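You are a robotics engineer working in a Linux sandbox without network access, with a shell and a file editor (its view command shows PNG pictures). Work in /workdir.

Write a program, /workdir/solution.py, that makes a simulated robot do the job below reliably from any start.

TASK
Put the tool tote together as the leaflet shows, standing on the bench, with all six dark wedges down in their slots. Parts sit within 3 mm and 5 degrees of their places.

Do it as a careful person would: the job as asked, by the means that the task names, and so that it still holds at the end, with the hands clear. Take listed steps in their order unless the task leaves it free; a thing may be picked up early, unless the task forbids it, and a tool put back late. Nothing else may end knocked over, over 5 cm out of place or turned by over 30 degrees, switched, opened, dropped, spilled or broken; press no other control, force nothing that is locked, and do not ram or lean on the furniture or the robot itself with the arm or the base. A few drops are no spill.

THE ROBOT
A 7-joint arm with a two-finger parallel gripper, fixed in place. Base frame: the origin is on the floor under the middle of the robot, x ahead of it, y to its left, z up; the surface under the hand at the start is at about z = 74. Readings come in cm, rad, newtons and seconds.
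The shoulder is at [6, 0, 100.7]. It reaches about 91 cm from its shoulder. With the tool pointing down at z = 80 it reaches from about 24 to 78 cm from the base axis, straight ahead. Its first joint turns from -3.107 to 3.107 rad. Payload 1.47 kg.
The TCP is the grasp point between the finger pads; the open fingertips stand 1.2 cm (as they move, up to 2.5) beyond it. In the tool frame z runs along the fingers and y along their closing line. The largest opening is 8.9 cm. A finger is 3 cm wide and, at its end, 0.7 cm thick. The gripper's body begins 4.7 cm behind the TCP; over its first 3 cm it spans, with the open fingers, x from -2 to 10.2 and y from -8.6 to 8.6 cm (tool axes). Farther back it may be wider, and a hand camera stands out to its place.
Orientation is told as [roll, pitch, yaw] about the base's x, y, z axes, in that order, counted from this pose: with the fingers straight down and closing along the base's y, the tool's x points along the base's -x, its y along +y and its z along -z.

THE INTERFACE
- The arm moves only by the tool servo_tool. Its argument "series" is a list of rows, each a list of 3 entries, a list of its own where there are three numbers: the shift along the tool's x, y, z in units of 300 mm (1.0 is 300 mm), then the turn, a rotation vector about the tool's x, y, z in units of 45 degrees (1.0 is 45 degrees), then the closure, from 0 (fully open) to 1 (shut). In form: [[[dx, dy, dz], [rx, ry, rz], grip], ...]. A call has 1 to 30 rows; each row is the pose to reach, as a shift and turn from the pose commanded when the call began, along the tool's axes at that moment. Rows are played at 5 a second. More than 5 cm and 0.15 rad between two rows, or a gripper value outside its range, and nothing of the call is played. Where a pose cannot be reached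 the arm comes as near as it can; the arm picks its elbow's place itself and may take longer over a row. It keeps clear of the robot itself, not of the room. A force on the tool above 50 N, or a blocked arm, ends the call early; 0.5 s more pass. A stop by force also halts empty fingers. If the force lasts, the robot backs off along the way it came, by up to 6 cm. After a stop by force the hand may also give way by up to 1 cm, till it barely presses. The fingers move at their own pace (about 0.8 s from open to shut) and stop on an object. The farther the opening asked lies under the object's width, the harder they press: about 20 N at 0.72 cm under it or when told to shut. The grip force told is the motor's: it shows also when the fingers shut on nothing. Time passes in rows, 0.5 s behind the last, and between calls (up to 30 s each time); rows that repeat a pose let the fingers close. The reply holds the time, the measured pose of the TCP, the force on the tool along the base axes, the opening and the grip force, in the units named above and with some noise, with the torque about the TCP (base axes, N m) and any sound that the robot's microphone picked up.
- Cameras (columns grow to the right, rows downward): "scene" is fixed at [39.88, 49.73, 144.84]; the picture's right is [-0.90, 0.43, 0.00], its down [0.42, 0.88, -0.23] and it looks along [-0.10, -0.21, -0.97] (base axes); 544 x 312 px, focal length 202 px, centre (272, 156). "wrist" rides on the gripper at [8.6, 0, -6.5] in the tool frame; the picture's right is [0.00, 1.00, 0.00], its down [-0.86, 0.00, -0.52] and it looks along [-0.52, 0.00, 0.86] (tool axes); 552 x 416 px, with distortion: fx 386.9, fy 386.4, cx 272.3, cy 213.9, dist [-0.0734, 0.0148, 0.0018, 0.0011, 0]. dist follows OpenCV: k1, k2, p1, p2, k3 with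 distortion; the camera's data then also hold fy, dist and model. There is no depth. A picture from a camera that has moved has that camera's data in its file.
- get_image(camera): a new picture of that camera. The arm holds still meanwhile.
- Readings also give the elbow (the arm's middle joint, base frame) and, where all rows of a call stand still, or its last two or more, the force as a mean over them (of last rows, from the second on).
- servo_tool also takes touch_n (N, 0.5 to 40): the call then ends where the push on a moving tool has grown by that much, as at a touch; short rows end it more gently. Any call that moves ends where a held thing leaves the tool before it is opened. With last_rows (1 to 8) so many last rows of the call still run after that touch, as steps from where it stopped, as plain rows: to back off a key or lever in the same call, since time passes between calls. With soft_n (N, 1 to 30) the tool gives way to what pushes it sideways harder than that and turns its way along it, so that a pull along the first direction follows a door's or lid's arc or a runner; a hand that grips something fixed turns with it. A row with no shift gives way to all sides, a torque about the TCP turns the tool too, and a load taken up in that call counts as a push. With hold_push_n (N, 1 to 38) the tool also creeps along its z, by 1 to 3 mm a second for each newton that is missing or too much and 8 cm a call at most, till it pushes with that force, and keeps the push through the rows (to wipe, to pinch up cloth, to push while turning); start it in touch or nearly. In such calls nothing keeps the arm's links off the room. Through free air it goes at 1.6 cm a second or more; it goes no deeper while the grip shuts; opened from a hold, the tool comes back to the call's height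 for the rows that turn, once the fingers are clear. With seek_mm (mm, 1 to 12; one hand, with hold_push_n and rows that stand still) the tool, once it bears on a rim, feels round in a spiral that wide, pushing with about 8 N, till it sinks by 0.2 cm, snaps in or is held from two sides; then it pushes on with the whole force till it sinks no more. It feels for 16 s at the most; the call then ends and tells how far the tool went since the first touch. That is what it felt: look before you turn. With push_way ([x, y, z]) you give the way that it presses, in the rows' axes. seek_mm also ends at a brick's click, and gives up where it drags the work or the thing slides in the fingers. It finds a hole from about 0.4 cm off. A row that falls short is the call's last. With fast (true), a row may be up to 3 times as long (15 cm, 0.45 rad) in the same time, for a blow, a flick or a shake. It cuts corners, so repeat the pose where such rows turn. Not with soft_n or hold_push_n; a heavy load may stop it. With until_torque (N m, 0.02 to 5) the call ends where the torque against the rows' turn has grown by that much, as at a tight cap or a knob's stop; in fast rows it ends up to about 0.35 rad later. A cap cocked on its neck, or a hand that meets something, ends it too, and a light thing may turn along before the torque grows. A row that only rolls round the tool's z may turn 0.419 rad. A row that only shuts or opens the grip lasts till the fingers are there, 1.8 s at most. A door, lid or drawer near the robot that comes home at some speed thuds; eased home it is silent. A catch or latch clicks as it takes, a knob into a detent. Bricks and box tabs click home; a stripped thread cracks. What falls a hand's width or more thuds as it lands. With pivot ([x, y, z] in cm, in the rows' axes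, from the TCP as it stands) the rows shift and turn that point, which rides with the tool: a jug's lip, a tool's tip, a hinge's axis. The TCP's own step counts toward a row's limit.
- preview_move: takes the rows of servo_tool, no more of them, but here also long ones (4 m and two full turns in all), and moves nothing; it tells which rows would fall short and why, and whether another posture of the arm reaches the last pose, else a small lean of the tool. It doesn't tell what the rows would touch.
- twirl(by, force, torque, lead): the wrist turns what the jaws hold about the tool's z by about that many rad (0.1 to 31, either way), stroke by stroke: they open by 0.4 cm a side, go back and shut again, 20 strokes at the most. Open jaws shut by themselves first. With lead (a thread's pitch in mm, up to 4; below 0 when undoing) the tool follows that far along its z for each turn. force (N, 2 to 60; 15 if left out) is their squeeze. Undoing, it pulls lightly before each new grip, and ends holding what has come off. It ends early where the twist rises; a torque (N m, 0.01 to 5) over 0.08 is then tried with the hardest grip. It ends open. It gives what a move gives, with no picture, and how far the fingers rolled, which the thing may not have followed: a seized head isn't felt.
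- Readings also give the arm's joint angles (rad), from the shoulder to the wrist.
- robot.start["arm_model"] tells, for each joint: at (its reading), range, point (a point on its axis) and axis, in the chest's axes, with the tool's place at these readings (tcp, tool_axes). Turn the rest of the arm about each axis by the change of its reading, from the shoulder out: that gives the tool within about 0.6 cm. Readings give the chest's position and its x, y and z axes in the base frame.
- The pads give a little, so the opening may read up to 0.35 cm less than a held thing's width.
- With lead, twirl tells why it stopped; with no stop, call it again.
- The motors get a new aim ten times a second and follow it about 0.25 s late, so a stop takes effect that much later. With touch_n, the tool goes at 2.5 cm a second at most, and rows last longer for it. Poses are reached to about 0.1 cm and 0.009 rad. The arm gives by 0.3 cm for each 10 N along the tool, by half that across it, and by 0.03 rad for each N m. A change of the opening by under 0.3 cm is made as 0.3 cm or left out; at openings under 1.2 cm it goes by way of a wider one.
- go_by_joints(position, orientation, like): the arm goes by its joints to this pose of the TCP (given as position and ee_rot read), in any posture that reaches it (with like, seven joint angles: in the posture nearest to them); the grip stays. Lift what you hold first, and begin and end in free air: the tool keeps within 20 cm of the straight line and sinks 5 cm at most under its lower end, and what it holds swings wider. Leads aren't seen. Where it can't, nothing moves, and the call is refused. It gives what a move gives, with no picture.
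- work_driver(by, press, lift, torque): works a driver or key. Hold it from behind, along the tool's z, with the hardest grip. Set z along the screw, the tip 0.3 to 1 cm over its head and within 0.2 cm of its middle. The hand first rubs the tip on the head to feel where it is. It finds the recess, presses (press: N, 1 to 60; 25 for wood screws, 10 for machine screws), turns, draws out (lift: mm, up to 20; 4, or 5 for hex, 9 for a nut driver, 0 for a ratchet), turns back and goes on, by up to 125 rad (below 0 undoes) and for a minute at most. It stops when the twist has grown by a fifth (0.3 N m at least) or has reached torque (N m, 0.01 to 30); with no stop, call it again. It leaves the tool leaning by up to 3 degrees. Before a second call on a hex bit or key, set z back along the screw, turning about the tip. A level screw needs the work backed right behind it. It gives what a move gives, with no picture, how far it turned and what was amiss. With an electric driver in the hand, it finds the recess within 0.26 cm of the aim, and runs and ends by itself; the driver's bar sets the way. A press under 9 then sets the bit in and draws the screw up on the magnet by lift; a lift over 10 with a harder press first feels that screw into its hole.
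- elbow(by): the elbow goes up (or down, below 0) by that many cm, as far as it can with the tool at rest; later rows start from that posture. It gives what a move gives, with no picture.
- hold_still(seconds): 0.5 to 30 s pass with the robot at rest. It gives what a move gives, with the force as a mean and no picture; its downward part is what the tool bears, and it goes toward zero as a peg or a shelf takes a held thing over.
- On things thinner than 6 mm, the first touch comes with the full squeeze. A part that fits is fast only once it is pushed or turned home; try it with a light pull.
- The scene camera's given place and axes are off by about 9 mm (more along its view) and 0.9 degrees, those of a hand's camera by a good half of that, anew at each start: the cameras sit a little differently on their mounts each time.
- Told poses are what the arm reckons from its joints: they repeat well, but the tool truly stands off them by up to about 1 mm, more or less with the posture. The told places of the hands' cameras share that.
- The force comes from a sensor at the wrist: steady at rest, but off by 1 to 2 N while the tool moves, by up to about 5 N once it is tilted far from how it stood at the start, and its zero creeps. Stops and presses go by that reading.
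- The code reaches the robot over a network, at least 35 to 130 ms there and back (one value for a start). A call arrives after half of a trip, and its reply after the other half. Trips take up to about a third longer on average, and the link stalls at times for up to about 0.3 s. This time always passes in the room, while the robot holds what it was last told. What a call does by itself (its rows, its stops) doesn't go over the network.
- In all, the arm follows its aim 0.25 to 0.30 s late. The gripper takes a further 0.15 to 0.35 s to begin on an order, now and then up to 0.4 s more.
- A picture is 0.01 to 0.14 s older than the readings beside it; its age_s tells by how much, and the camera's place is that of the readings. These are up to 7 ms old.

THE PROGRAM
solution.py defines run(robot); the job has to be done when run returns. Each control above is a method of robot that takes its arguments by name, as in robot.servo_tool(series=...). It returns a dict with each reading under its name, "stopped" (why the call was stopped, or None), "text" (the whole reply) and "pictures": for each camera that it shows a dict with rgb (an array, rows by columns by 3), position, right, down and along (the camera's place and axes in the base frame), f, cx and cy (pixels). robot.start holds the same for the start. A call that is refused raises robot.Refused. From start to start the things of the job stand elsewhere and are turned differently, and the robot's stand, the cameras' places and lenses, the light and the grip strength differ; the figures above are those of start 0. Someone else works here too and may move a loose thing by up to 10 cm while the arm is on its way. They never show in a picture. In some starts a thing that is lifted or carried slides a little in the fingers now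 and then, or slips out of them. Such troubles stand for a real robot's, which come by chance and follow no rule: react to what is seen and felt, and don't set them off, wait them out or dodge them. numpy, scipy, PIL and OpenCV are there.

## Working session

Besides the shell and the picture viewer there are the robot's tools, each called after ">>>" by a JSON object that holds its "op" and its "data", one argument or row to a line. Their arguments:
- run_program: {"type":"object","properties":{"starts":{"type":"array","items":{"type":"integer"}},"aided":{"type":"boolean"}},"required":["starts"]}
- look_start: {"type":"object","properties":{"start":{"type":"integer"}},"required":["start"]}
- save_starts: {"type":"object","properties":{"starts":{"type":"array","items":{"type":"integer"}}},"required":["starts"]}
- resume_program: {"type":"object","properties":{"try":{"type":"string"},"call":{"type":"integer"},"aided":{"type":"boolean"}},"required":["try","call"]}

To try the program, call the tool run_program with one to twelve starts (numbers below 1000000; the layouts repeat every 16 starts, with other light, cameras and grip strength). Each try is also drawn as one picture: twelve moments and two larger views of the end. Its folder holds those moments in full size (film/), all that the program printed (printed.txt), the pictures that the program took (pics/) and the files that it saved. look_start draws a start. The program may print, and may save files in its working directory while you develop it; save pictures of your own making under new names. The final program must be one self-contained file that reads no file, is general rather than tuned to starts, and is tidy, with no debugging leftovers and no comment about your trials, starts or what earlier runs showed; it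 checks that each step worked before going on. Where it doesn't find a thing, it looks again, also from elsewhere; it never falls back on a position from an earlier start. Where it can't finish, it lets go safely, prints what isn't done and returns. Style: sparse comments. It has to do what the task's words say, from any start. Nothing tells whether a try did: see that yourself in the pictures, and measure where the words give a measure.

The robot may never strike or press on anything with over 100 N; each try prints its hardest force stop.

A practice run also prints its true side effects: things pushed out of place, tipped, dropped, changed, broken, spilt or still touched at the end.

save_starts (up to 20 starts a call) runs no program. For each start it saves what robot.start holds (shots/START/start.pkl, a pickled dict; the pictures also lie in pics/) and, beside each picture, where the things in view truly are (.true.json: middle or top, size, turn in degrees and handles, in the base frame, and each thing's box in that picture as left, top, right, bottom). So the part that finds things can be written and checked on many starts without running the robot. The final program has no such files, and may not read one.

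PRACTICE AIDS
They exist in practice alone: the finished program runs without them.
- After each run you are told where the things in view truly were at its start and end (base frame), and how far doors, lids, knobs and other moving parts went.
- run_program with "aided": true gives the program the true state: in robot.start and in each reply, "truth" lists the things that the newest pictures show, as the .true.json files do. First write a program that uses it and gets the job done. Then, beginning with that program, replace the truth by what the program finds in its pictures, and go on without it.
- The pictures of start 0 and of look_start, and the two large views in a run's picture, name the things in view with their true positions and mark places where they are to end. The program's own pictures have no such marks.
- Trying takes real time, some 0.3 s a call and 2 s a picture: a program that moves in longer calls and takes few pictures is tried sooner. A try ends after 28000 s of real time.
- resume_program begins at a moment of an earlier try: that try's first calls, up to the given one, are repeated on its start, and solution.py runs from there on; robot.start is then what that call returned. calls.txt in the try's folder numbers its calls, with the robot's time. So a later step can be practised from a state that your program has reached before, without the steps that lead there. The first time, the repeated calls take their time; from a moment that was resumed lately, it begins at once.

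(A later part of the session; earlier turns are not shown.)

```bash
cd /workdir; cat src/45_lookout.py src/50_plan.py
```

```text
# ---------------------------------------------------------------- finding things

STOCK = {BOTTOM: 1, LEAFLET: 1, END: 2, SIDE: 2, STAND: 1, HANDLE: 1, DIVIDER: 2, WEDGE: 6}
# Spots to look at (ahead of the bottom and to its left), with the view's azimuth and slant.
FIRST_TOUR = [(12, -12, -0.8, 0.8), (12, -36, -1.0, 0.55), (-2, -40, -1.9, 0.1), (-10, -26, -2.4, 0.32),
              (0, 0, -1.9, 0.55), (-8, 0, 3.1, 0.1), (0, 0, 1.9, 0.55), (-12, 28, 2.4, 0.32), (0, 34, 1.6, 0.1),
              (10, 28, 1.0, 0.55), (10, 10, 0.8, 0.8)]
SECOND_TOUR = [(-22, 30, 2.4, 0.55), (-24, -5, 3.1, 0.32), (-14, -45, -1.9, 0.55), (5, -52, -1.2, 0.55)]
THIRD_TOUR = [(24, -30, -0.6, 0.55), (22, 0, 0.4, 0.32), (20, 25, 0.8, 0.55), (-5, 42, 1.6, 0.55), (0, 0, 2.4, 0.1)]

# How far things may be from where they are thought to be: three shifts and three turns.
AT_REST = np.array([0.1, 0.1, 0.005, 0.0003, 0.0003, 0.02])
AS_A_WHOLE = np.array([0.3, 0.3, 0.03, 0.0007, 0.0007, 0.03])
IN_PLAY = np.array([0.02, 0.02, 0.002, 0.0002, 0.001, 0.003])
IN_HAND = np.array([0.05, 0.02, 0.03, 0.003, 0.005, 0.003])
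SLID = np.array([1.5, 0.05, 1.5, 0.01, 0.4, 0.01])
ANYHOW = np.array([0.3, 0.3, 0.3, 0.05, 0.05, 0.05])
NEAR = (6, 6, 5, 4, 3, 2, 2)


def levelled(T, z):
    return shift(*T[:2, 3], z) @ spin(heading(T[:3, 0]) * Z)


class Lookout(Bench):
    """Finds the things on the bench and keeps track of them."""

    def rough_bottom(self):
        view = View(self.arm.robot.get_image(camera='scene')['pictures']['scene'], Camera())
        grid = floor_grid((15, -60), (90, 80), 0.7)
        uv, framed = view.project(at_height(grid, self.level))
        near = np.abs(norm(grid - self.arm.shoulder[:2]) - 54) < 26
        view.camera.bench = bench_colour(sample(view.colour, uv)[framed & near])
        evidence = evidence_for(BOTTOM, [view], [], grid, self.level)
        T = template_peaks(BOTTOM, BOTTOM.rests[0], evidence, grid, near, 1)[0][1]
        return self.facing(shift(0, 0, self.level) @ T)

    def facing(self, T):
        """The bottom's pose, turned so that x points away from the robot."""
        away = T[:2, 1] @ (T[:3, 3] - self.arm.shoulder)[:2] > 0
        return T @ spin((QUARTER if away else -QUARTER) * Z)

    def tour(self, frame, stops):
        return [view for u, v, azimuth, slant in stops
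                for view in self.view(carry(frame, [u, v, 0]), 42, heading(frame[:, 0]) + azimuth, slant)]

    def find_bottom(self, frame, views):
        grid = carry(frame, at_height(floor_grid((-15, -30), (15, 30), 1.0), 0))
        colours = [sample(view.colour, uv)[framed] for view in views for uv, framed in [view.project(grid)]]
        self.arm.camera.bench = bench_colour(np.concatenate(colours))
        for fit in search(BOTTOM, views, [], frame[:3, 3], 35, BOTTOM.rests):
            bottom = Thing(BOTTOM, fit.T)
            self.arm.camera.offset = np.eye(4)
            rise = calibrate(self.arm.camera, [bottom], views, WIDE)
            if Fit([bottom], views, [], spans=(2, 2)).score > 0.55:
                self.level += rise
                return bottom
        self.arm.camera.offset = np.eye(4)

    def hunt(self, shape, views, spot, radius, rests, others):
        """The pose of one more thing of this shape, or None. Doubtful finds get a closer look."""
        for k in range(4):
            fits = search(shape, views, others, spot, radius, rests, 12 if len(rests) == 1 else 4)
            if shape is LEAFLET:
                ahead = unit(spot - self.arm.shoulder)
                return next((fit.T for fit in fits if fit.score > 0.25 and fit.T[:3, 1] @ ahead > 0.4), None)
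            if not fits or fits[0].score < (0.35 if k < 3 else 0.6):
                return None
            if k == 3 or (fits[0].score > 0.72 and fits[0].count > 8 * shape.radius + 40):
                return fits[0].T
            middle = carry(fits[0].T, shape.middle)
            views += self.view(middle, 36, heading(middle - self.arm.shoulder) + (1.6, -1.6, 0)[k], 0.2)

    def take_stock(self, frame, views, any_way_up):
        for shape, number in STOCK.items():
            spot, radius = ((26, 0, 0), 22) if shape is LEAFLET else ((0, -5, 0), 62)
            while len(self.of(shape)) < number:
                rests = shape.rests if any_way_up else shape.rests[:1]
                T = self.hunt(shape, views, carry(frame, spot), radius, rests, self.things)
                if T is None:
                    break
                self.things.append(Thing(shape, T))
        return len(self.things) == sum(STOCK.values())

    def survey(self):
        arm, bottom, views = self.arm, None, []
        self.floor = 27
        arm.move(shift(0, 0, max(0, self.level + 33 - arm.T[2, 3])) @ arm.T, 2)
        for _ in range(3):
            frame = self.rough_bottom()
            outward = unit((frame[:3, 3] - arm.shoulder) * [1, 1, 0])
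            arm.by_joints(shift(*(arm.shoulder + 42 * outward)[:2], self.level + 35)
                          @ spin((heading(outward) - 0.9) * Z) @ DOWN)
            self.set_outline(carry(frame, box(-14, 14, -30, 28, 0, 0)))
            views += self.tour(frame, FIRST_TOUR)
            bottom = self.find_bottom(frame, views)
            if bottom:
                break
        else:
            raise Trouble('the bottom is not to be seen')
        self.bottom, self.things = bottom, [bottom]
        frame = self.facing(bottom.T)
        for later, stops in enumerate(([], SECOND_TOUR, THIRD_TOUR)):
            views += self.tour(frame, stops)
            if self.take_stock(frame, views, later == 2):
                break
        parts = [thing for thing in self.things if thing.shape is not LEAFLET]
        self.level += calibrate(arm.camera, parts, views, (4, 3, 2, 2))
        self.fence_in()

    def fence_in(self):
        self.set_outline(np.concatenate([carry(thing.T, thing.shape.hull) for thing in self.things]))
        self.floor = 0

    def find_missing(self):
        frame, self.floor = self.facing(self.bottom.T), 18
        views = self.tour(frame, THIRD_TOUR + SECOND_TOUR[::-1] + FIRST_TOUR)
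        self.take_stock(frame, views, False) or self.take_stock(frame, views, True)
        self.fence_in()

    def tote(self):
        return [thing for thing in self.things if thing.seat or thing is self.bottom]

    def move_tote(self, move):
        for thing in self.tote():
            thing.T = rigid(move @ thing.T)

    def refit(self, things, view, close, far, about=None):
        """Fits things near where they were, and farther off if they are not seen there."""
        fit = Fit(things, [view], self.things, close, about, NEAR)
        if fit.score < 0.65 and fit.count > 8:
            wide = Fit(things, [view], self.things, far, about, WIDE)
            if wide.score > max(fit.score + 0.12, 0.5) and wide.total > 1.1 * fit.total:
                return wide
        return fit

    def track_held(self, view):
        thing, pads = self.held, view.tool @ shift(0, 0, 1.5)
        thing.T = view.tool @ self.first_hold
        fit = self.refit([thing], view, IN_HAND, SLID, pads)
        if fit.score < 0.5:
            slides = [shift(x, 0, z) @ spin(turn * Y) for x, z, turn in itertools.product(
                (0, -0.7, 0.7), (0, 0.7), (0, -0.2, 0.2))]
            slid = max((Fit([thing], [view], self.things, SLID, pads, WIDE, pads @ slide @ inv(pads))
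                        for slide in slides), key=lambda f: f.total * f.score)
            fit = slid if slid.score > max(fit.score + 0.12, 0.5) and slid.total > 1.1 * fit.total else fit
        if fit.score > 0.35:
            self.hold = inv(view.tool) @ fit.T
            if norm(carry(fit.T, thing.shape.hull) - carry(thing.T, thing.shape.hull)).max() > 0.25:
                self.first_hold = self.hold
        thing.T = view.tool @ self.hold

    def lean_ends(self, angle):
        for end in self.tote():
            if end.shape is END:
                upright = levelled(end.T, self.bottom.T[2, 3])
                end.T = spin_about(upright[:3, 3], angle * self.bottom.T[:3, 1]) @ upright

    def track_tote(self, view):
        """Follows the tote as a whole, then each part in its play. The bar can make the ends lean."""
        bottom, fits = self.bottom, {}
        self.move_tote(levelled(bottom.T, self.level) @ inv(bottom.T))
        for lean in (0, 0.022, -0.022, 0.045, -0.045) if len(self.tote()) > 10 else (0,):
            self.lean_ends(lean)
            fits[lean] = self.refit(self.tote(), view, AS_A_WHOLE, ON_BENCH)
            if fits[0].score > 0.75 or fits[0].count < 50:
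                break
        lean = max(fits, key=lambda lean: fits[lean].total * fits[lean].score)
        fit = fits[lean]
        self.lean_ends(lean)
        if fit.count > 50 and fit.score > 0.45:
            self.move_tote(fit.move)
            for thing in self.tote():
                fit = Fit([thing], [view], self.things, IN_PLAY, thing.T, (4, 3, 2, 2))
                if fit.count > 25 and fit.score > 0.5:
                    thing.T = fit.T
        elif fit.count > 150 and fit.score < 0.35:
            bottom.lost = True

    def look(self):
        """Takes a picture and brings all that it shows up to date."""
        view = self.arm.picture()
        if self.held:
            self.track_held(view)
        self.track_tote(view)
        for thing in self.things:
            if thing not in [self.held, *self.tote()] and thing.shape is not LEAFLET and not thing.lost:
                aloft = carry(thing.T, thing.shape.hull)[:, 2].min() > self.level + 1
                fit = self.refit([thing], view, *((ANYHOW / 5, ANYHOW) if aloft else (AT_REST, ON_BENCH)))
                if fit.count > 15 and fit.score > 0.6:
                    thing.T = fit.T
                elif fit.count > 25 + 3 * thing.shape.radius and fit.score < 0.3:
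                    thing.lost = True
        return view

    def find_again(self, thing):
        spot, views = np.r_[thing.middle[:2], self.level], []
        others = [other for other in self.things if not other.lost]
        azimuth, frame = heading(spot - self.arm.shoulder), self.facing(self.bottom.T)
        self.floor = 18 if thing.shape in (END, BOTTOM) else 7
        for radius, turns in ((16, (1.3, -1.3)), (28, (0, 2.4, -2.4)), (70, ())):
            for turn in turns:
                views += self.view(spot, 32 if radius < 20 else 42, azimuth + turn, 0.3)
            if not turns:
                views += self.tour(frame, FIRST_TOUR + SECOND_TOUR)
            fit = Fit([thing], views, others, ANYHOW, spans=WIDE)
            T = fit.T if fit.score > 0.65 else self.hunt(thing.shape, views, spot, radius, thing.shape.rests, others)
            if T is not None:
                if thing is self.bottom:
                    self.move_tote(max((T @ twin @ inv(thing.T) for twin in BOTTOM.twins), key=np.trace))
                thing.T, thing.lost = thing.T if thing is self.bottom else T, False
                break
        self.floor = 0
        if thing.lost:
            raise Trouble(f'a {thing.shape.name} is not to be seen')

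# ---------------------------------------------------------------- planning

HOVER, SPARE = 6.0, 1.4
FIXTURES = (STAND, LEAFLET)


class Seat:
    """Where a part belongs in the bottom's frame, and the straight way in.

    way points back out. gates are the depths still to go at which the part has to enter something.
    leads are the points of the part that enter first; each follows a host, the seat of another part.
    """

    def __init__(self, step, shape, T, way, aside, start, gates, leads, hosts=()):
        self.step, self.shape, self.T, self.way, self.aside, self.start = step, shape, T, way, aside, start
        self.gates, self.leads, self.hosts = gates, np.array(leads, float), hosts
        self.steepest = {WEDGE: 0.7, END: 0.3}.get(shape, 0.05)
        self.short = 0.7 if shape is WEDGE else 0.0  # a wedge drops the last bit, where the fingers cannot follow
        self.thing = None


def leaflet_steps():
    signs = (1, -1)

    def place(x, y, z, quarters):
        return shift(x, y, z) @ spin(quarters * QUARTER * Z)

    ends = [Seat(0, END, place(10.7 * s, 0, 0, s + 1), s * X, Z, 5.8, [4.0], [(0.7, 2.6 * t, 3.3) for t in signs])
            for s in signs]
    wedges = [Seat(1, WEDGE, place(12.085 * s, 2.6 * t, 1.8, s - 1), Z, s * X, 3.0, [2.2], [(0, 0, 0)])
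              for s in signs for t in signs]
    sides = [Seat(2, SIDE, place(0, 5.6 * t, 2.6, t + 1), Z, t * Y, 11.0, [9.85],
                  [(-10.45 * s * t, 0, 0) for s in signs], ends) for t in signs]
    dividers = [Seat(3, DIVIDER, place(3.4 * s, 0, 4, s), Z, -s * X, 4.9, [4.0],
                     [(5.35 * s * t, 0, 0) for t in signs], sides) for s in signs]
    handle = Seat(4, HANDLE, shift(0, 0, 13.4), X, Z, 26.4, [25.4, 4.0], [(10.7 * s, 0, 0.8) for s in signs], ends)
    keys = [Seat(5, WEDGE, place(12.085 * s, 0, 12.8, s - 1), Z, s * X, 4.2, [2.2], [(0, 0, 0)], [handle])
            for s in signs]
    return [ends, wedges, sides, dividers, [handle], keys]


def tilts(poses):
    return np.arccos(np.clip(-poses[..., 2, 2], -1, 1))


@functools.lru_cache(None)
def clear_grips(step):
    """Which grips leave room between the hand and the parts that are in place by this step."""
    steps = leaflet_steps()
    seat = steps[step][0]
    parts = [Thing(BOTTOM, np.eye(4))] + [other for seats in steps[:step + 1] for other in seats if other is not seat]
    grasps = grasps_of(seat.shape)
    clear = tilts(seat.T @ grasps.G) < seat.steepest
    for i in np.nonzero(clear & (seat.shape is not HANDLE))[0]:
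        home, width = shift(seat.short * seat.way) @ seat.T @ grasps.G[i], grasps.width[i]
        stages = [(home, width), (home, width + SPARE), (home @ shift(0, 0, -3), width + SPARE),
                  (shift((seat.start - seat.short) * seat.way) @ home, width)]
        clear[i] = all(hand_gap(part.shape, inv(T) @ part.T, opening, 0.3) > 0.2
                       for T, opening in stages for part in parts)
    return clear


def working_poses():
    """The farthest poses of the hand round the tote, in the bottom's frame."""
    poses = [shift(15.4, y, 12) @ spin(0.26 * Y) for y in (2.6, -2.6)] + [shift(13.5, 0, 24), shift(19, 0, 16.5)]
    return np.array([spin((turn + np.pi) * Z) @ T @ spin(np.pi * Z) @ DOWN for turn in (0, np.pi) for T in poses])


class Plan:
    """Take the thing, seen as `twin`, at `grip` in its frame; hold it by G; bring it to `goal`."""

    def __init__(self, thing, twin, G, width, goal, cost, blockers, skew=np.eye(4)):
        self.thing, self.twin, self.G, self.width, self.goal = thing, twin, G, width, goal
        self.cost, self.blockers, self.grip = cost + 1.5 * len(blockers), blockers, G @ skew


class Planner(Lookout):
    def __init__(self, robot):
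        super().__init__(robot)
        self.steps, self.site = leaflet_steps(), None

    def loose(self, shape=None):
        return [thing for thing in self.things if thing not in self.tote()
                and thing.shape not in FIXTURES and shape in (None, thing.shape)]

    def open_seats(self, shape=None):
        """The empty seats of the first step that has any."""
        steps = ([seat for seat in step if not seat.thing and shape in (None, seat.shape)] for step in self.steps)
        return next(filter(None, steps), [])

    def tote_to_be(self):
        site = self.bottom.T if self.site is None else self.site
        return [Thing(BOTTOM, site)] + [Thing(seat.shape, site @ seat.T) for step in self.steps[:3] for seat in step]

    def place_of(self, seat, left=0.0):
        """The seat's pose as its hosts really stand, with a depth left to go."""
        T = self.bottom.T @ seat.T
        if seat.hosts and all(host.thing for host in seat.hosts):
            drawn = carry(T, seat.leads)
            real = np.array([carry(host.thing.T @ inv(host.T) @ seat.T, lead)
                             for host, lead in zip(seat.hosts, seat.leads)])
            turn = np.cross(unit(drawn[-1] - drawn[0]), unit(real[-1] - real[0]))
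            T = shift(real.mean(0)) @ spin(turn) @ shift(-drawn.mean(0)) @ T
        return T @ shift(left * seat.way @ seat.T[:3, :3])

    def approach(self, seat):
        """Where a part waits before it goes in."""
        aside = self.bottom.T[:3, :3] @ seat.aside * (1.6 if seat.shape is WEDGE else 0.5)
        return shift(aside) @ self.place_of(seat, seat.start)

    def depth_left(self, seat, thing):
        mark = seat.leads.mean(0) if seat.shape is END else seat.shape.middle
        return (carry(inv(self.place_of(seat)) @ thing.T, mark) - mark) @ (seat.way @ seat.T[:3, :3])

    def workable(self, poses, widths, steepest=1.1, backs=(HOVER, 0)):
        """Which tool poses are steep enough, clear of the bench and within reach, as is the way back from them."""
        good, widths = tilts(poses) < steepest, np.broadcast_to(widths, len(poses))
        for width in np.unique(widths):
            points = np.concatenate([solid.hull for opening in (width, width + SPARE) for solid in hand(opening)])
            some = good & (widths == width)
            good[some] = (poses[some, 2, :3] @ points.T).min(1) + poses[some, 2, 3] > self.level + 0.17
        for back in backs:
            if good.any():
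                good[good] = self.arm.solve(poses[good] @ shift(0, 0, -back))[1]
        return good

    def hindrances(self, poses, width, fixed):
        """The loose things in the way of the open hand at these poses, or None if a fixed thing is."""
        found, fixtures = set(), [thing for thing in self.things if thing.shape in FIXTURES]
        for T in poses:
            def near(things, gap):
                return {t for t in things if hand_gap(t.shape, inv(T) @ t.T, width + SPARE, 0.5) < gap}

            if (self.beyond_fence(carry(T, hand(width + SPARE)[1].hull)).max() > 10
                    or near(fixed, 0.15) or near(fixtures, 0.45)):
                return None
            found |= near(set(self.loose()) - set(fixed), 0.45)
        return found

    def in_the_way_of(self, grip, width, fixed):
        return self.hindrances([grip @ shift(0, 0, -back) for back in (0, 2, 4, HOVER)], width, fixed)

    def swept(self, shape, poses, gap=0.8):
        """The things other than the tote that a part would meet at these poses."""
        return {thing for thing in self.things if thing not in self.tote()
                and any(shape.gap(thing.shape, inv(T) @ thing.T, gap + 0.1) < gap for T in poses)}

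    def grip_costs(self, shape, T):
        """Steep, broad grips over the middle are the best."""
        grasps = grasps_of(shape)
        poses = T @ grasps.G
        lever = norm((poses[:, :3, 3] + 1.5 * poses[:, :3, 2] - carry(T, shape.middle))[:, :2])
        hard_to_see = 0.9 * np.abs(grasps.G[:, 0, 1]) if shape is WEDGE else 0
        return tilts(poses) + 0.12 * lever - 0.7 * np.log(grasps.area) + hard_to_see

    def strokes(self, seat, left, homes):
        """For each grip on the bar, the depth left once the fingers have come up to an end."""
        way = self.bottom.T[:3, :3] @ seat.way
        along = (homes[:, :3, 3] - self.bottom.T[:3, 3]) @ way
        until = np.maximum(0, np.where(along + left > 11, 13.3, -8.1) - along)
        sees_tip = (homes[:, :3, 0] @ way < -0.9) & (np.abs(along + 7.5) < 0.8)
        for gate in seat.gates:
            if left > gate - 0.3:
                until = np.where(sees_tip, until, np.maximum(until, gate + 0.6))
        return until

    def seat_grips(self, seat, left):
        """The grips that suit the seat, best first: index, cost and the depth that they leave."""
        grasps, place = grasps_of(seat.shape), self.place_of(seat)
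        homes, way = place @ grasps.G, self.bottom.T[:3, :3] @ seat.way
        until = self.strokes(seat, left, homes) if seat.shape is HANDLE else np.full(len(homes), seat.short)
        good = clear_grips(seat.step) & ((until == seat.short) | (until < min(left, seat.gates[0]) - 2))
        for depth, backs in (np.full(len(homes), left), (1.5, 0)), (until, (HOVER, 0)):
            poses = homes[good]
            poses[:, :3, 3] += np.outer(depth[good], way)
            good[good] = self.workable(poses, grasps.width[good], backs=backs)
        costs = self.grip_costs(seat.shape, place) + until
        if seat.shape is HANDLE:
            costs -= homes[:, :3, 0] @ way  # better with the tote in view
        return sorted(((i, costs[i], until[i]) for i in np.nonzero(good)[0]), key=lambda row: row[1])

    def plan_fitting(self, seat, things, left):
        """The best way to bring one of these things to the seat, or None."""
        grasps, rows = grasps_of(seat.shape), self.seat_grips(seat, left)
        swept = self.swept(seat.shape, [self.place_of(seat, depth) for depth in np.linspace(0, left + 0.6, 12)])
        if not rows or (seat.shape is HANDLE and swept - set(self.loose())):
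            return None
        index, swept, options = np.array([row[0] for row in rows]), swept & set(self.loose()), []

        @functools.lru_cache(None)
        def at_seat(i, until):
            poses = [self.place_of(seat, depth) @ grasps.G[i] for depth in np.linspace(until, left, 4)]
            return self.hindrances(poses + [poses[0] @ shift(0, 0, -back) for back in (2, 4)], grasps.width[i],
                                   self.tote() if seat.shape is HANDLE else [])

        for thing, twin in itertools.product(things, seat.shape.twins):
            poses = thing.T @ twin @ grasps.G[index]
            far = 0.01 * norm(thing.middle - self.place_of(seat)[:3, 3])
            if left == seat.start or norm(rotvec(inv(self.place_of(seat)) @ thing.T @ twin)) < 1:
                options += [(rows[k][1] + tilts(poses[k]) + far, k, thing, twin)
                            for k in np.nonzero(self.workable(poses, grasps.width[index]))[0]]
        best = None
        for cost, k, thing, twin in sorted(options, key=lambda option: option[0]):
            if best and cost > best.cost - 0.2:
                break
            i, _, until = rows[k]
            G, width, there = grasps.G[i], grasps.width[i], at_seat(i, until)
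            here = None if there is None else self.in_the_way_of(thing.T @ twin @ G, width, [thing, *self.tote()])
            if here is not None:
                plan = Plan(thing, twin, G, width, until, cost, (here | there | swept) - {thing})
                best = plan if best is None or plan.cost < best.cost else best
        return best

    def next_grips(self, shape):
        """A few grips by which a thing of this shape can be brought to its next seat."""
        rows = [row for seat in self.open_seats(shape) for row in self.seat_grips(seat, seat.start)[:4]]
        return sorted({row[0] for row in rows})

    def stays_at_hand(self, shape, T, grips):
        """Whether a thing at T can be taken by one of these grips when the tote is built."""
        grasps, fixed = grasps_of(shape), self.tote_to_be()
        poses = np.concatenate([T @ twin @ grasps.G[grips] for twin in shape.twins])
        widths = np.tile(grasps.width[grips], len(shape.twins))
        return any(self.in_the_way_of(poses[k], widths[k], fixed) is not None
                   for k in np.nonzero(self.workable(poses, widths))[0])

    def free_spots(self, thing, rest):
        """Poses on the bench with room round them, clear of the work on the tote: the best ones and their costs."""
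        low, cell = self.outline.min(0) - 20, 0.5
        free = np.ones(((self.outline.max(0) + 20 - low) / cell).astype(int)[::-1], np.uint8)
        inside = np.zeros_like(free)

        def paint(image, points, value):
            cv2.fillConvexPoly(image, cv2.convexHull(((points[:, :2] - low) / cell).round().astype(np.int32)), value)

        paint(inside, self.outline, 1)
        reach = 18 if self.open_seats(END) else 15
        paint(free, np.r_[carry(self.bottom.T, BOTTOM.hull),
                          carry(self.tote_to_be()[0].T, box(-reach, reach, -7.5, 7.5, 0, 0))], 0)
        for other in self.things:
            if other is not thing:
                paint(free, carry(other.T, other.shape.hull), 0)
        room = cv2.distanceTransform(free, cv2.DIST_L2, 5) * cell * inside
        grid = floor_grid(self.outline.min(0), self.outline.max(0), 1.5).reshape(-1, 2)
        awkward = np.maximum(0, np.abs(norm(grid - self.arm.shoulder[:2]) - 48) - 12)
        skin, rows = np.r_[thing.shape.hull, thing.shape.skin[::len(thing.shape.skin) // 40]], []
        for turn in np.arange(24) * np.pi / 12:
            T = shift(0, 0, self.level) @ spin(turn * Z) @ rest
            least = sample(room, (grid[:, None] + carry(T, skin)[:, :2] - low) / cell).min(1)
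            costs = 0.012 * norm(grid - thing.middle[:2]) + 0.2 * awkward - 0.5 * np.minimum(least, 4.5)
            costs += 0.1 * norm(rotvec(inv(T) @ thing.T)) + np.where(least < 1.3, np.inf, 0)
            for _ in range(8):
                k = costs.argmin()
                rows.append((costs[k], shift(*grid[k], 0) @ T))
                costs[norm(grid - grid[k]) < 5] = np.inf
        rows = sorted((row for row in rows if row[0] < np.inf), key=lambda row: row[0])
        return np.array([T for _, T in rows]).reshape(-1, 4, 4), [cost for cost, _ in rows]

    def plan_moving(self, thing, rests, next_grips=()):
        """The best way to set the thing down elsewhere, in the first of these rests that can be had, or None."""
        shape, grasps = thing.shape, grasps_of(thing.shape)
        skews = [np.eye(4)] + [spin_about(1.5 * Z, angle * X) for angle in (0.2, -0.2, 0.4, -0.4)]
        for rest in rests:
            spots, spot_costs = self.free_spots(thing, rest)
            suits = functools.lru_cache(None)(lambda k: not next_grips or self.stays_at_hand(shape, spots[k], next_grips))
            costs = self.grip_costs(shape, thing.T) + tilts(rest @ grasps.G) ** 2
            for skew in skews if len(spots) else ():
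                good, best = self.workable(shift(*thing.middle[:2], self.level) @ rest @ grasps.G, grasps.width, backs=()), None
                good[good] = self.workable(thing.T @ grasps.G[good] @ skew, grasps.width[good])
                for i in sorted(np.nonzero(good)[0], key=lambda i: costs[i])[:300]:
                    if best and costs[i] + spot_costs[0] > best.cost - 0.4:
                        break
                    G, width = grasps.G[i], grasps.width[i]
                    here = self.in_the_way_of(thing.T @ G @ skew, width, [thing, *self.tote()])
                    for k in np.nonzero(self.workable(spots @ G, width))[0][:60] if here is not None else ():
                        if suits(k) and self.in_the_way_of(spots[k] @ G, width, self.tote()) in (set(), {thing}):
                            plan = Plan(thing, np.eye(4), G, width, spots[k], costs[i] + spot_costs[k], here, skew)
                            best = plan if best is None or plan.cost < best.cost else best
                            break
                if best:
                    return best

    def good_sites(self, sites, margin):
        """Yields those poses of the bottom at which all the work is within reach and clear of the fixtures."""
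        for some in np.array_split(sites, len(sites) // 100 + 1):
            poses = some[:, None] @ working_poses()
            poses[..., :3, 3] += margin * unit((poses[..., :3, 3] - self.arm.shoulder) * [1, 1, 0])
            reached = self.arm.solve(poses)[1].reshape(len(some), 2, -1)
            for site in some[reached[..., :3].all((1, 2)) & reached[..., 3].any(1)]:
                ends = [site @ shift(left * seat.way) @ seat.T for seat in self.steps[0] for left in (0, 3, 6)]
                hands = [site @ T @ shift(0, 0, k) for T in working_poses() for k in (0, 5)]
                if (not self.swept(END, ends, 0.3 + margin) - set(self.loose())
                        and self.hindrances(hands, 2.4, []) is not None):
                    yield site

    def plan_sliding(self):
        """The best way to slide the bottom to a good site, or None."""
        bottom, grasps, best = self.bottom, grasps_of(BOTTOM), None
        steps = np.arange(-13.5, 14, 1.5)
        moves = np.array(list(itertools.product(steps, steps, np.linspace(-0.6, 0.6, 13))))
        moves = moves[np.argsort(norm(moves * [1, 1, 12]))]
        sites = np.array([bottom.T @ shift(x, y, 0) @ spin(turn * Z) for x, y, turn in moves])
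        grips = sorted(np.nonzero((tilts(grasps.G) < 0.3) & (grasps.area > 2.5))[0], key=lambda i: tilts(grasps.G[i]))
        for site in itertools.islice(self.good_sites(sites, 2.0), 25):
            path, cost = line(bottom.T, site, 1.5), 0.2 * norm(carry(site, BOTTOM.hull) - carry(bottom.T, BOTTOM.hull)).max()
            swept = self.swept(BOTTOM, path)
            for i in grips if swept <= set(self.loose()) else ():
                G, width = grasps.G[i], grasps.width[i]
                if self.workable(np.array([bottom.T, site]) @ G, width).all():
                    here = self.in_the_way_of(bottom.T @ G, width, self.tote())
                    there = self.hindrances([T @ G for T in path], width, [])
                    if here is not None and there is not None:
                        plan = Plan(bottom, np.eye(4), G, width, site, cost, here | there | swept)
                        best = plan if best is None or plan.cost < best.cost else best
                        break
        return best
```

```bash
cd /workdir; cat src/60_job.py
```

```text
# ---------------------------------------------------------------- the job

# Offsets across the way (aside, and square to that) to try in turn where a part does not enter.
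NUDGES = [(0, 0), (0, 0), (0.06, 0), (-0.06, 0), (0, 0.05), (0, -0.05), (0.11, 0), (-0.11, 0),
          (0.05, 0.05), (-0.05, -0.05), (0.05, -0.05), (-0.05, 0.05)]
LAG = np.repeat([0.1, 0.009], 3)


class Job(Planner):
    def __init__(self, robot):
        super().__init__(robot)
        self.put_aside, self.origin, self.target, self.entered = [], None, None, None

    def take(self, plan):
        """Grips the thing as planned, after a last look at it."""
        arm, thing = self.arm, plan.thing
        thing.T = thought = thing.T @ plan.twin
        self.travel(thing.T @ plan.grip @ shift(0, 0, -HOVER), plan.width + SPARE)
        self.look()
        if any(other.lost for other in self.things) or norm(thing.skin - carry(thought, thing.shape.skin)).max() > 0.8:
            raise Trouble('things have moved')
        grip = thing.T @ plan.grip
        if not self.go([grip @ shift(0, 0, -k) for k in (4.5, 3.5, 2.7, 2, 1.4, 0.9, 0.5, 0.2, 0)], touch_n=6):
            arm.move(grip @ shift(0, 0, -HOVER))
            thing.lost = True
            raise Trouble('the fingers met something')
        arm.set_opening(0)
        self.width = plan.width
        if not -0.5 < arm.opening - plan.width < 0.25:
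            self.let_go()
            thing.lost = True
            raise Trouble(f'no grip on the {thing.shape.name}')
        off = inv(arm.measured) @ thing.T @ plan.G
        self.hold = self.first_hold = shift(off[:3, 3] * [1, 0, 1]) @ spin(rotvec(off) * Y) @ inv(plan.G)
        self.held, self.origin = thing, thing.T
        self.look()

    def let_go(self):
        arm, self.held = self.arm, None
        arm.set_opening(self.width + SPARE)
        arm.follow([arm.T @ shift(0, 0, -k) for k in (0.4, 1, 2, 3, 4.5, HOVER)])

    def creep(self, way, steps, most, rest=None):
        """Goes on by single millimetres till the push reaches `most`. Tells whether it went all the way."""
        rest = self.arm.force() if rest is None else rest
        for _ in range(steps):
            if not self.go([shift(0.1 * way) @ self.arm.T] * 4) or (rest - self.arm.felt) @ way > most:
                return False
        return True

    def set_down(self, T):
        self.travel(shift(1.2 * Z) @ T @ inv(self.hold))
        self.look()
        self.go(line(self.arm.T, shift(0.7 * Z) @ T @ inv(self.hold), 0.2), touch_n=4)
        self.creep(-Z, 18, 0.6)
        thing = self.held
        self.let_go()
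        thing.T = T
        self.look()

    def slide(self, T):
        """Slides the held bottom over the bench."""
        self.go(line(self.arm.T, T @ inv(self.hold), 0.3), touch_n=8)
        self.let_go()
        self.look()

    def move_aside(self, thing, depth=0):
        """Sets the thing down in a free place: upright, or else on another face."""
        upright, *rests = thing.shape.rests
        rests = [rest for rest in rests if all((rest @ twin)[2, :3] @ thing.T[2, :3] < 0.9 for twin in thing.shape.twins)]
        standing = any((upright @ twin)[2, :3] @ thing.T[2, :3] > 0.9 for twin in thing.shape.twins)
        plan = (self.plan_moving(thing, [upright], self.next_grips(thing.shape)) or self.plan_moving(thing, [upright])
                or (not standing and self.plan_moving(thing, rests)))
        if not plan or depth > 3:
            raise Trouble(f'the {thing.shape.name} cannot be moved')
        self.carry_out(plan, self.set_down, depth)

    def aim(self, seat, left, nudge=(0, 0)):
        offset = nudge[0] * seat.aside + nudge[1] * np.cross(seat.way, seat.aside)
        if seat.shape is SIDE:
            offset = offset - 0.02 * seat.aside  # the groove's inner wall guides it, the outer does not
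        return shift(self.bottom.T[:3, :3] @ offset) @ self.place_of(seat, left)

    def align(self, seat, gate, nudge):
        """Brings the held part square before a gate.

        The servo comes to rest up to half a millimetre off, anew after each small detour;
        so it makes detours until the picture shows the part in line.
        """
        arm, thing, R = self.arm, self.held, self.bottom.T[:3, :3]
        way, aside = R @ seat.way, R @ seat.aside
        leads = [-14 * seat.way + 0.8 * Z] if seat.shape is HANDLE else seat.leads
        across = np.eye(3) - np.outer(way, way) - (np.outer(Z, Z) if seat.shape is END else 0)
        errors = [np.zeros(6)]
        for k in range(7):
            lag = np.clip(np.mean(errors[1:] or errors, 0), -LAG, LAG)
            goal = self.aim(seat, gate + 0.28, nudge) @ inv(self.hold) @ shift(-lag[:3]) @ spin(-lag[3:])
            if gate == seat.gates[0]:
                detour = shift(0.9 * way + 0.35 * (aside + np.cross(way, aside))) @ goal @ spin([0.025] * 3)
            else:
                hole = carry(self.place_of(seat), 10.7 * seat.way + 0.8 * Z)
                detour = shift(0.4 * way) @ spin_about(hole, 0.025 * (aside + np.cross(way, aside))) @ goal
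            if seat.shape is END:
                goal = shift(0.2 * Z) @ goal
            back = shift(0.4 * way) @ arm.T
            self.go([back] + line(back, detour, 0.5) + [detour] + line(detour, goal, 0.4) + [goal])
            if seat.shape is END:
                self.creep(-Z, 7, 1.5)
            commanded, view = arm.T, self.look()
            if self.bottom.lost:
                raise Trouble('the tote has moved')
            off = inv(commanded) @ view.tool
            errors.append(np.r_[off[:3, 3], rotvec(off)])
            wanted = self.aim(seat, self.depth_left(seat, thing), nudge)
            miss = carry(thing.T, leads) - carry(wanted, leads)
            if seat.shape is END:  # it stands on the bench, whatever height the picture suggests
                rays = carry(wanted, leads) - view.T[:3, 3]
                miss -= rays * miss[:, 2:] / rays[:, 2:]
            miss = np.abs(miss @ across @ R).max()
            skew = norm(rotvec(inv(wanted) @ thing.T))
            slack = (3 if seat.shape is WEDGE else 1) * (1 + 0.18 * k)
            if miss < 0.03 * slack and skew < 0.007 * slack:
                return

    def enter(self, seat, gate):
        way = self.bottom.T[:3, :3] @ seat.way
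        for nudge in NUDGES:
            self.align(seat, gate, nudge)
            before = self.depth_left(seat, self.held) - gate
            steps = max(2, round(before / 0.1) + (8 if seat.shape is END else 4))
            free = self.creep(-way, steps, {END: 6, WEDGE: 5, HANDLE: 2}.get(seat.shape, 1.2))
            self.look()
            if free and self.depth_left(seat, self.held) < gate - 0.18:
                return
            self.go(line(self.arm.T, shift(0.7 * way) @ self.arm.T, 0.3))
        raise Trouble(f'the {seat.shape.name} does not enter')

    def advance(self, seat, left):
        """Slides the held part along its way till this much is left."""
        arm, thing, stride, snags = self.arm, self.held, 2.0, 0
        way, now = self.bottom.T[:3, :3] @ seat.way, self.depth_left(seat, thing)
        while now > left + 0.15:
            if snags > 3 or self.bottom.lost:
                raise Trouble(f'the {seat.shape.name} is stuck')
            step, start = min(now - left, stride), self.place_of(seat, now) @ inv(self.hold) if snags else arm.T
            if not self.go(line(arm.T, start, 0.3) + line(start, shift(-step * way) @ start, 0.25), touch_n=7):
                self.go([shift(0.2 * way) @ arm.T] * 2)
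            self.look()
            before, now = now, self.depth_left(seat, thing)
            stride, snags = (5.0, snags) if before - now > 0.5 * step else (1.0, snags + 1)

    def feed(self, seat, left):
        """Pushes the bar on till this much is left.

        An end that it rubs leans over and binds it: so it goes tip down while it can, and is eased where it binds.
        """
        arm, bar, rest, snags = self.arm, self.held, self.arm.force(), 0
        way = self.bottom.T[:3, :3] @ seat.way
        while self.depth_left(seat, bar) > left + (0.3 if left else 0.1):
            if snags > 8 or self.bottom.lost:
                raise Trouble('the handle bar is stuck')
            now, hole = self.depth_left(seat, bar), carry(self.place_of(seat), 10.7 * seat.way + 0.8 * Z)
            dip = spin_about(hole, (0.03 if now > seat.gates[1] else 0) * np.cross(way, Z))
            start, goal = (dip @ self.place_of(seat, depth) @ inv(self.hold) for depth in (now, max(left, now - 3)))
            if now - left < 0.5:
                start, goal = arm.T, shift((left - now) * way) @ arm.T
            self.go(line(arm.T, start, 0.4) + line(start, goal, 0.25), touch_n=2.5)
            if (arm.force() - rest) @ way > 1.5:
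                back = shift(0.5 * way) @ arm.T
                self.go([shift(0.15 * side) @ back for side in (0 * Z, np.cross(way, Z), np.cross(Z, way), Z, -Z, 0 * Z)
                         for _ in range(2)])
            self.look()
            snags += self.depth_left(seat, bar) > now - 0.5

    def press(self, seat, wedge):
        """Pushes a wedge that stands proud down with the shut fingertips, and feels where it ends."""
        arm, rows = self.arm, self.seat_grips(seat, seat.short)
        if not rows:
            raise Trouble('a wedge is out of reach')
        grip = self.place_of(seat) @ grasps_of(WEDGE).G[rows[0][0]]
        over = shift(4.6 * Z) @ grip
        self.travel(over, 0)
        touched = not self.go(line(over, shift(0.4 * Z) @ grip, 0.15), touch_n=8)
        proud = max(0, hand(0)[0].gap(WEDGE, inv(arm.measured) @ self.place_of(seat)))
        self.go(line(arm.T, over) + line(over, over @ shift(0, 0, -2)), 4.0)
        wedge.T = self.place_of(seat, proud)
        self.check(seat, wedge, [self.look()], proud)
        wedge.lost |= not touched and not seat.thing

    def insert(self, seat, until):
        thing = self.held
        if thing is not self.entered:
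            self.travel(self.approach(seat) @ inv(self.hold))
            self.look()
        for gate in seat.gates:
            if until < gate < self.depth_left(seat, thing) + 0.3:
                if gate != seat.gates[0]:
                    self.feed(seat, gate + 0.7)
                self.enter(seat, gate)
                self.entered = thing
        if seat.shape is HANDLE:
            self.feed(seat, until)
        else:
            self.advance(seat, until + 0.3)
            self.creep(-self.bottom.T[:3, :3] @ seat.way, 6 + round(until / 0.1), 5 if seat.shape is END else 2)
            self.look()
        self.leave(seat)

    def engaged(self, seat, thing):
        """Whether the thing has entered the seat, if only by a little."""
        left = self.depth_left(seat, thing)
        return -2 < left < seat.gates[0] - 0.1 and any(
            norm(carry(thing.T @ twin, seat.leads) - carry(self.place_of(seat, left), seat.leads)).max()
            < (2 if seat.shape is HANDLE else 0.5) for twin in seat.shape.twins)

    def check(self, seat, thing, views, highest):
        """Counts the thing as seated unless the pictures show it short of its place, or elsewhere."""
        others = [other for other in self.things if other is not thing]
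        fit = None
        guesses = [(self.place_of(seat, left), ANYHOW / 10, NEAR) for left in np.arange(0, min(highest, 2) + 0.2, 0.4)]
        for T, spread, spans in guesses + [(thing.T, ANYHOW / 10, NEAR), (thing.T, ANYHOW, WIDE)]:
            new = Fit([Thing(thing.shape, T)], views, others, spread, spans=spans)
            fit = new if not fit or (new.score > fit.score + 0.13 and new.total > fit.total) else fit
        off, middle = inv(self.bottom.T @ seat.T) @ fit.T, seat.shape.middle
        thing.T, thing.lost, seat.thing, thing.seat = fit.T, fit.score < 0.27, None, None
        if not thing.lost and norm(carry(off, middle) - middle) < 0.25 and norm(rotvec(off)) < 0.08:
            thing.T, seat.thing, thing.seat = self.bottom.T @ seat.T @ levelled(off, 0), thing, seat

    def leave(self, seat):
        """Lets go of a part in its seat."""
        thing = self.held
        left = self.depth_left(seat, thing)
        self.let_go()
        self.check(seat, thing, [self.look()], max(left, 0))

    def choose(self, seats):
        """The best of these seats to fill next, and a plan for it."""
        options = []
        for seat in seats:
            for seat.way in (X, -X) if seat.shape is HANDLE else (seat.way,):
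                plan = self.plan_fitting(seat, self.loose(seat.shape), seat.start)
                options += [(plan, seat, seat.way)] if plan else []
        if not options:
            return seats[0], None
        plan, seat, seat.way = min(options, key=lambda option: option[0].cost)
        return seat, plan

    def prepare(self):
        """Makes one move that is better made before the ends stand. Tells whether there was any."""
        if not list(self.good_sites(self.bottom.T[None], 0.5)):
            plan = self.plan_sliding()
            if plan:
                self.site = plan.goal
                self.carry_out(plan, self.slide)
                return True
        self.site = None
        for thing in self.loose():
            near = BOTTOM.gap(thing.shape, inv(self.bottom.T) @ thing.T, 12) < 12
            grips = np.argsort(self.grip_costs(thing.shape, thing.T))[:16]
            if (near and thing.shape is not END and thing not in self.put_aside
                    and not self.stays_at_hand(thing.shape, thing.T, grips)):
                self.put_aside.append(thing)
                self.move_aside(thing)
                return True
        return False

    def carry_out(self, plan, then, depth=0):
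        """Takes the thing and goes on with it; but first clears away one thing that is in the way."""
        if plan.blockers:
            return self.move_aside(min(plan.blockers, key=lambda other: other.shape.radius), depth + 1)
        self.take(plan)
        then(plan.goal)

    def do_next(self):
        for thing in self.things:
            if thing.lost:
                self.find_again(thing)
        seats = self.open_seats()
        shape = seats[0].shape
        if not self.loose(shape):
            self.find_missing()
        if len(self.tote()) == 1 and self.prepare():
            return
        begun = [(seat, thing) for seat in seats for thing in self.loose(shape) if self.engaged(seat, thing)]
        seat, self.entered = begun[0] if begun else (None, None)
        if begun and shape is WEDGE:
            return self.press(seat, self.entered)
        if begun:
            plan = self.plan_fitting(seat, [self.entered], self.depth_left(seat, self.entered))
        else:
            seat, plan = self.choose(seats)
        if plan:
            self.target = seat
            self.carry_out(plan, functools.partial(self.insert, seat))
        elif self.loose(shape) and self.seat_grips(seat, seat.start) and not begun:
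            self.move_aside(min(self.loose(shape), key=lambda thing: -thing.T[2, 2]))
        else:
            raise Trouble(f'no {shape.name} can be brought to its place')

    def free_hand(self):
        """Leaves what is held in its seat if it has entered, else where it was taken from or right below."""
        thing, seat = self.held, self.target
        if thing is self.bottom:
            self.let_go()
        elif thing and seat and seat.shape is thing.shape and (thing is self.entered or self.engaged(seat, thing)):
            self.leave(seat)
        elif thing:
            try:
                self.set_down(self.origin)
            except Trouble:
                if self.held:
                    height = thing.skin[:, 2].min() - self.level
                    self.go(line(self.arm.T, shift(-height * Z) @ self.arm.T, 0.3), touch_n=3)
                    self.let_go()
                    thing.lost = True

    def inspect(self):
        """Looks the tote over from several sides, and reopens the seats whose parts are not in place."""
        frame = self.facing(self.bottom.T)
        views = [view for v, azimuth in ((-9, 0.9), (-9, -1.9), (9, -0.9), (9, 1.9))
                 for view in self.view(carry(frame, (0, v, 19)), 24, heading(frame[:, 0]) + azimuth)]
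        self.move_tote(Fit(self.tote(), views, self.things, AS_A_WHOLE, spans=NEAR).move)
        for thing in self.tote():
            if thing.seat and Fit([thing], views, self.things, IN_PLAY, spans=(2, 2)).count > 25:
                self.check(thing.seat, thing, views, 1.0)

    def assemble(self):
        most = idle = 0
        while self.open_seats() and idle < 16:
            try:
                self.free_hand()
                self.do_next()
                if not self.open_seats():
                    self.inspect()
            except Trouble as trouble:
                print(f'Trying again: {trouble}.')
            most, idle = (len(self.tote()), 0) if len(self.tote()) > most else (most, idle + 1)

    def stand_clear(self):
        self.free_hand()
        T = self.arm.T
        raised = self.raised(T, self.level + 32, self.arm.opening, min(self.room(T, self.arm.opening), 0.7) - 0.15)
        if raised:
            self.go(line(T, raised[0], 1.5), touch_n=12)


def run(robot):
    job = Job(robot)
    for steps in (job.survey, job.assemble), (job.stand_clear,):
        try:
            for step in steps:
                step()
        except (Trouble, robot.Refused) as trouble:
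            print(f'Stopped: {trouble}.')
    missing = [seat.shape.name for step in job.steps for seat in step if not seat.thing]
    print('Not in place: ' + ', '.join(missing) if missing else 'The tote is assembled.')
```

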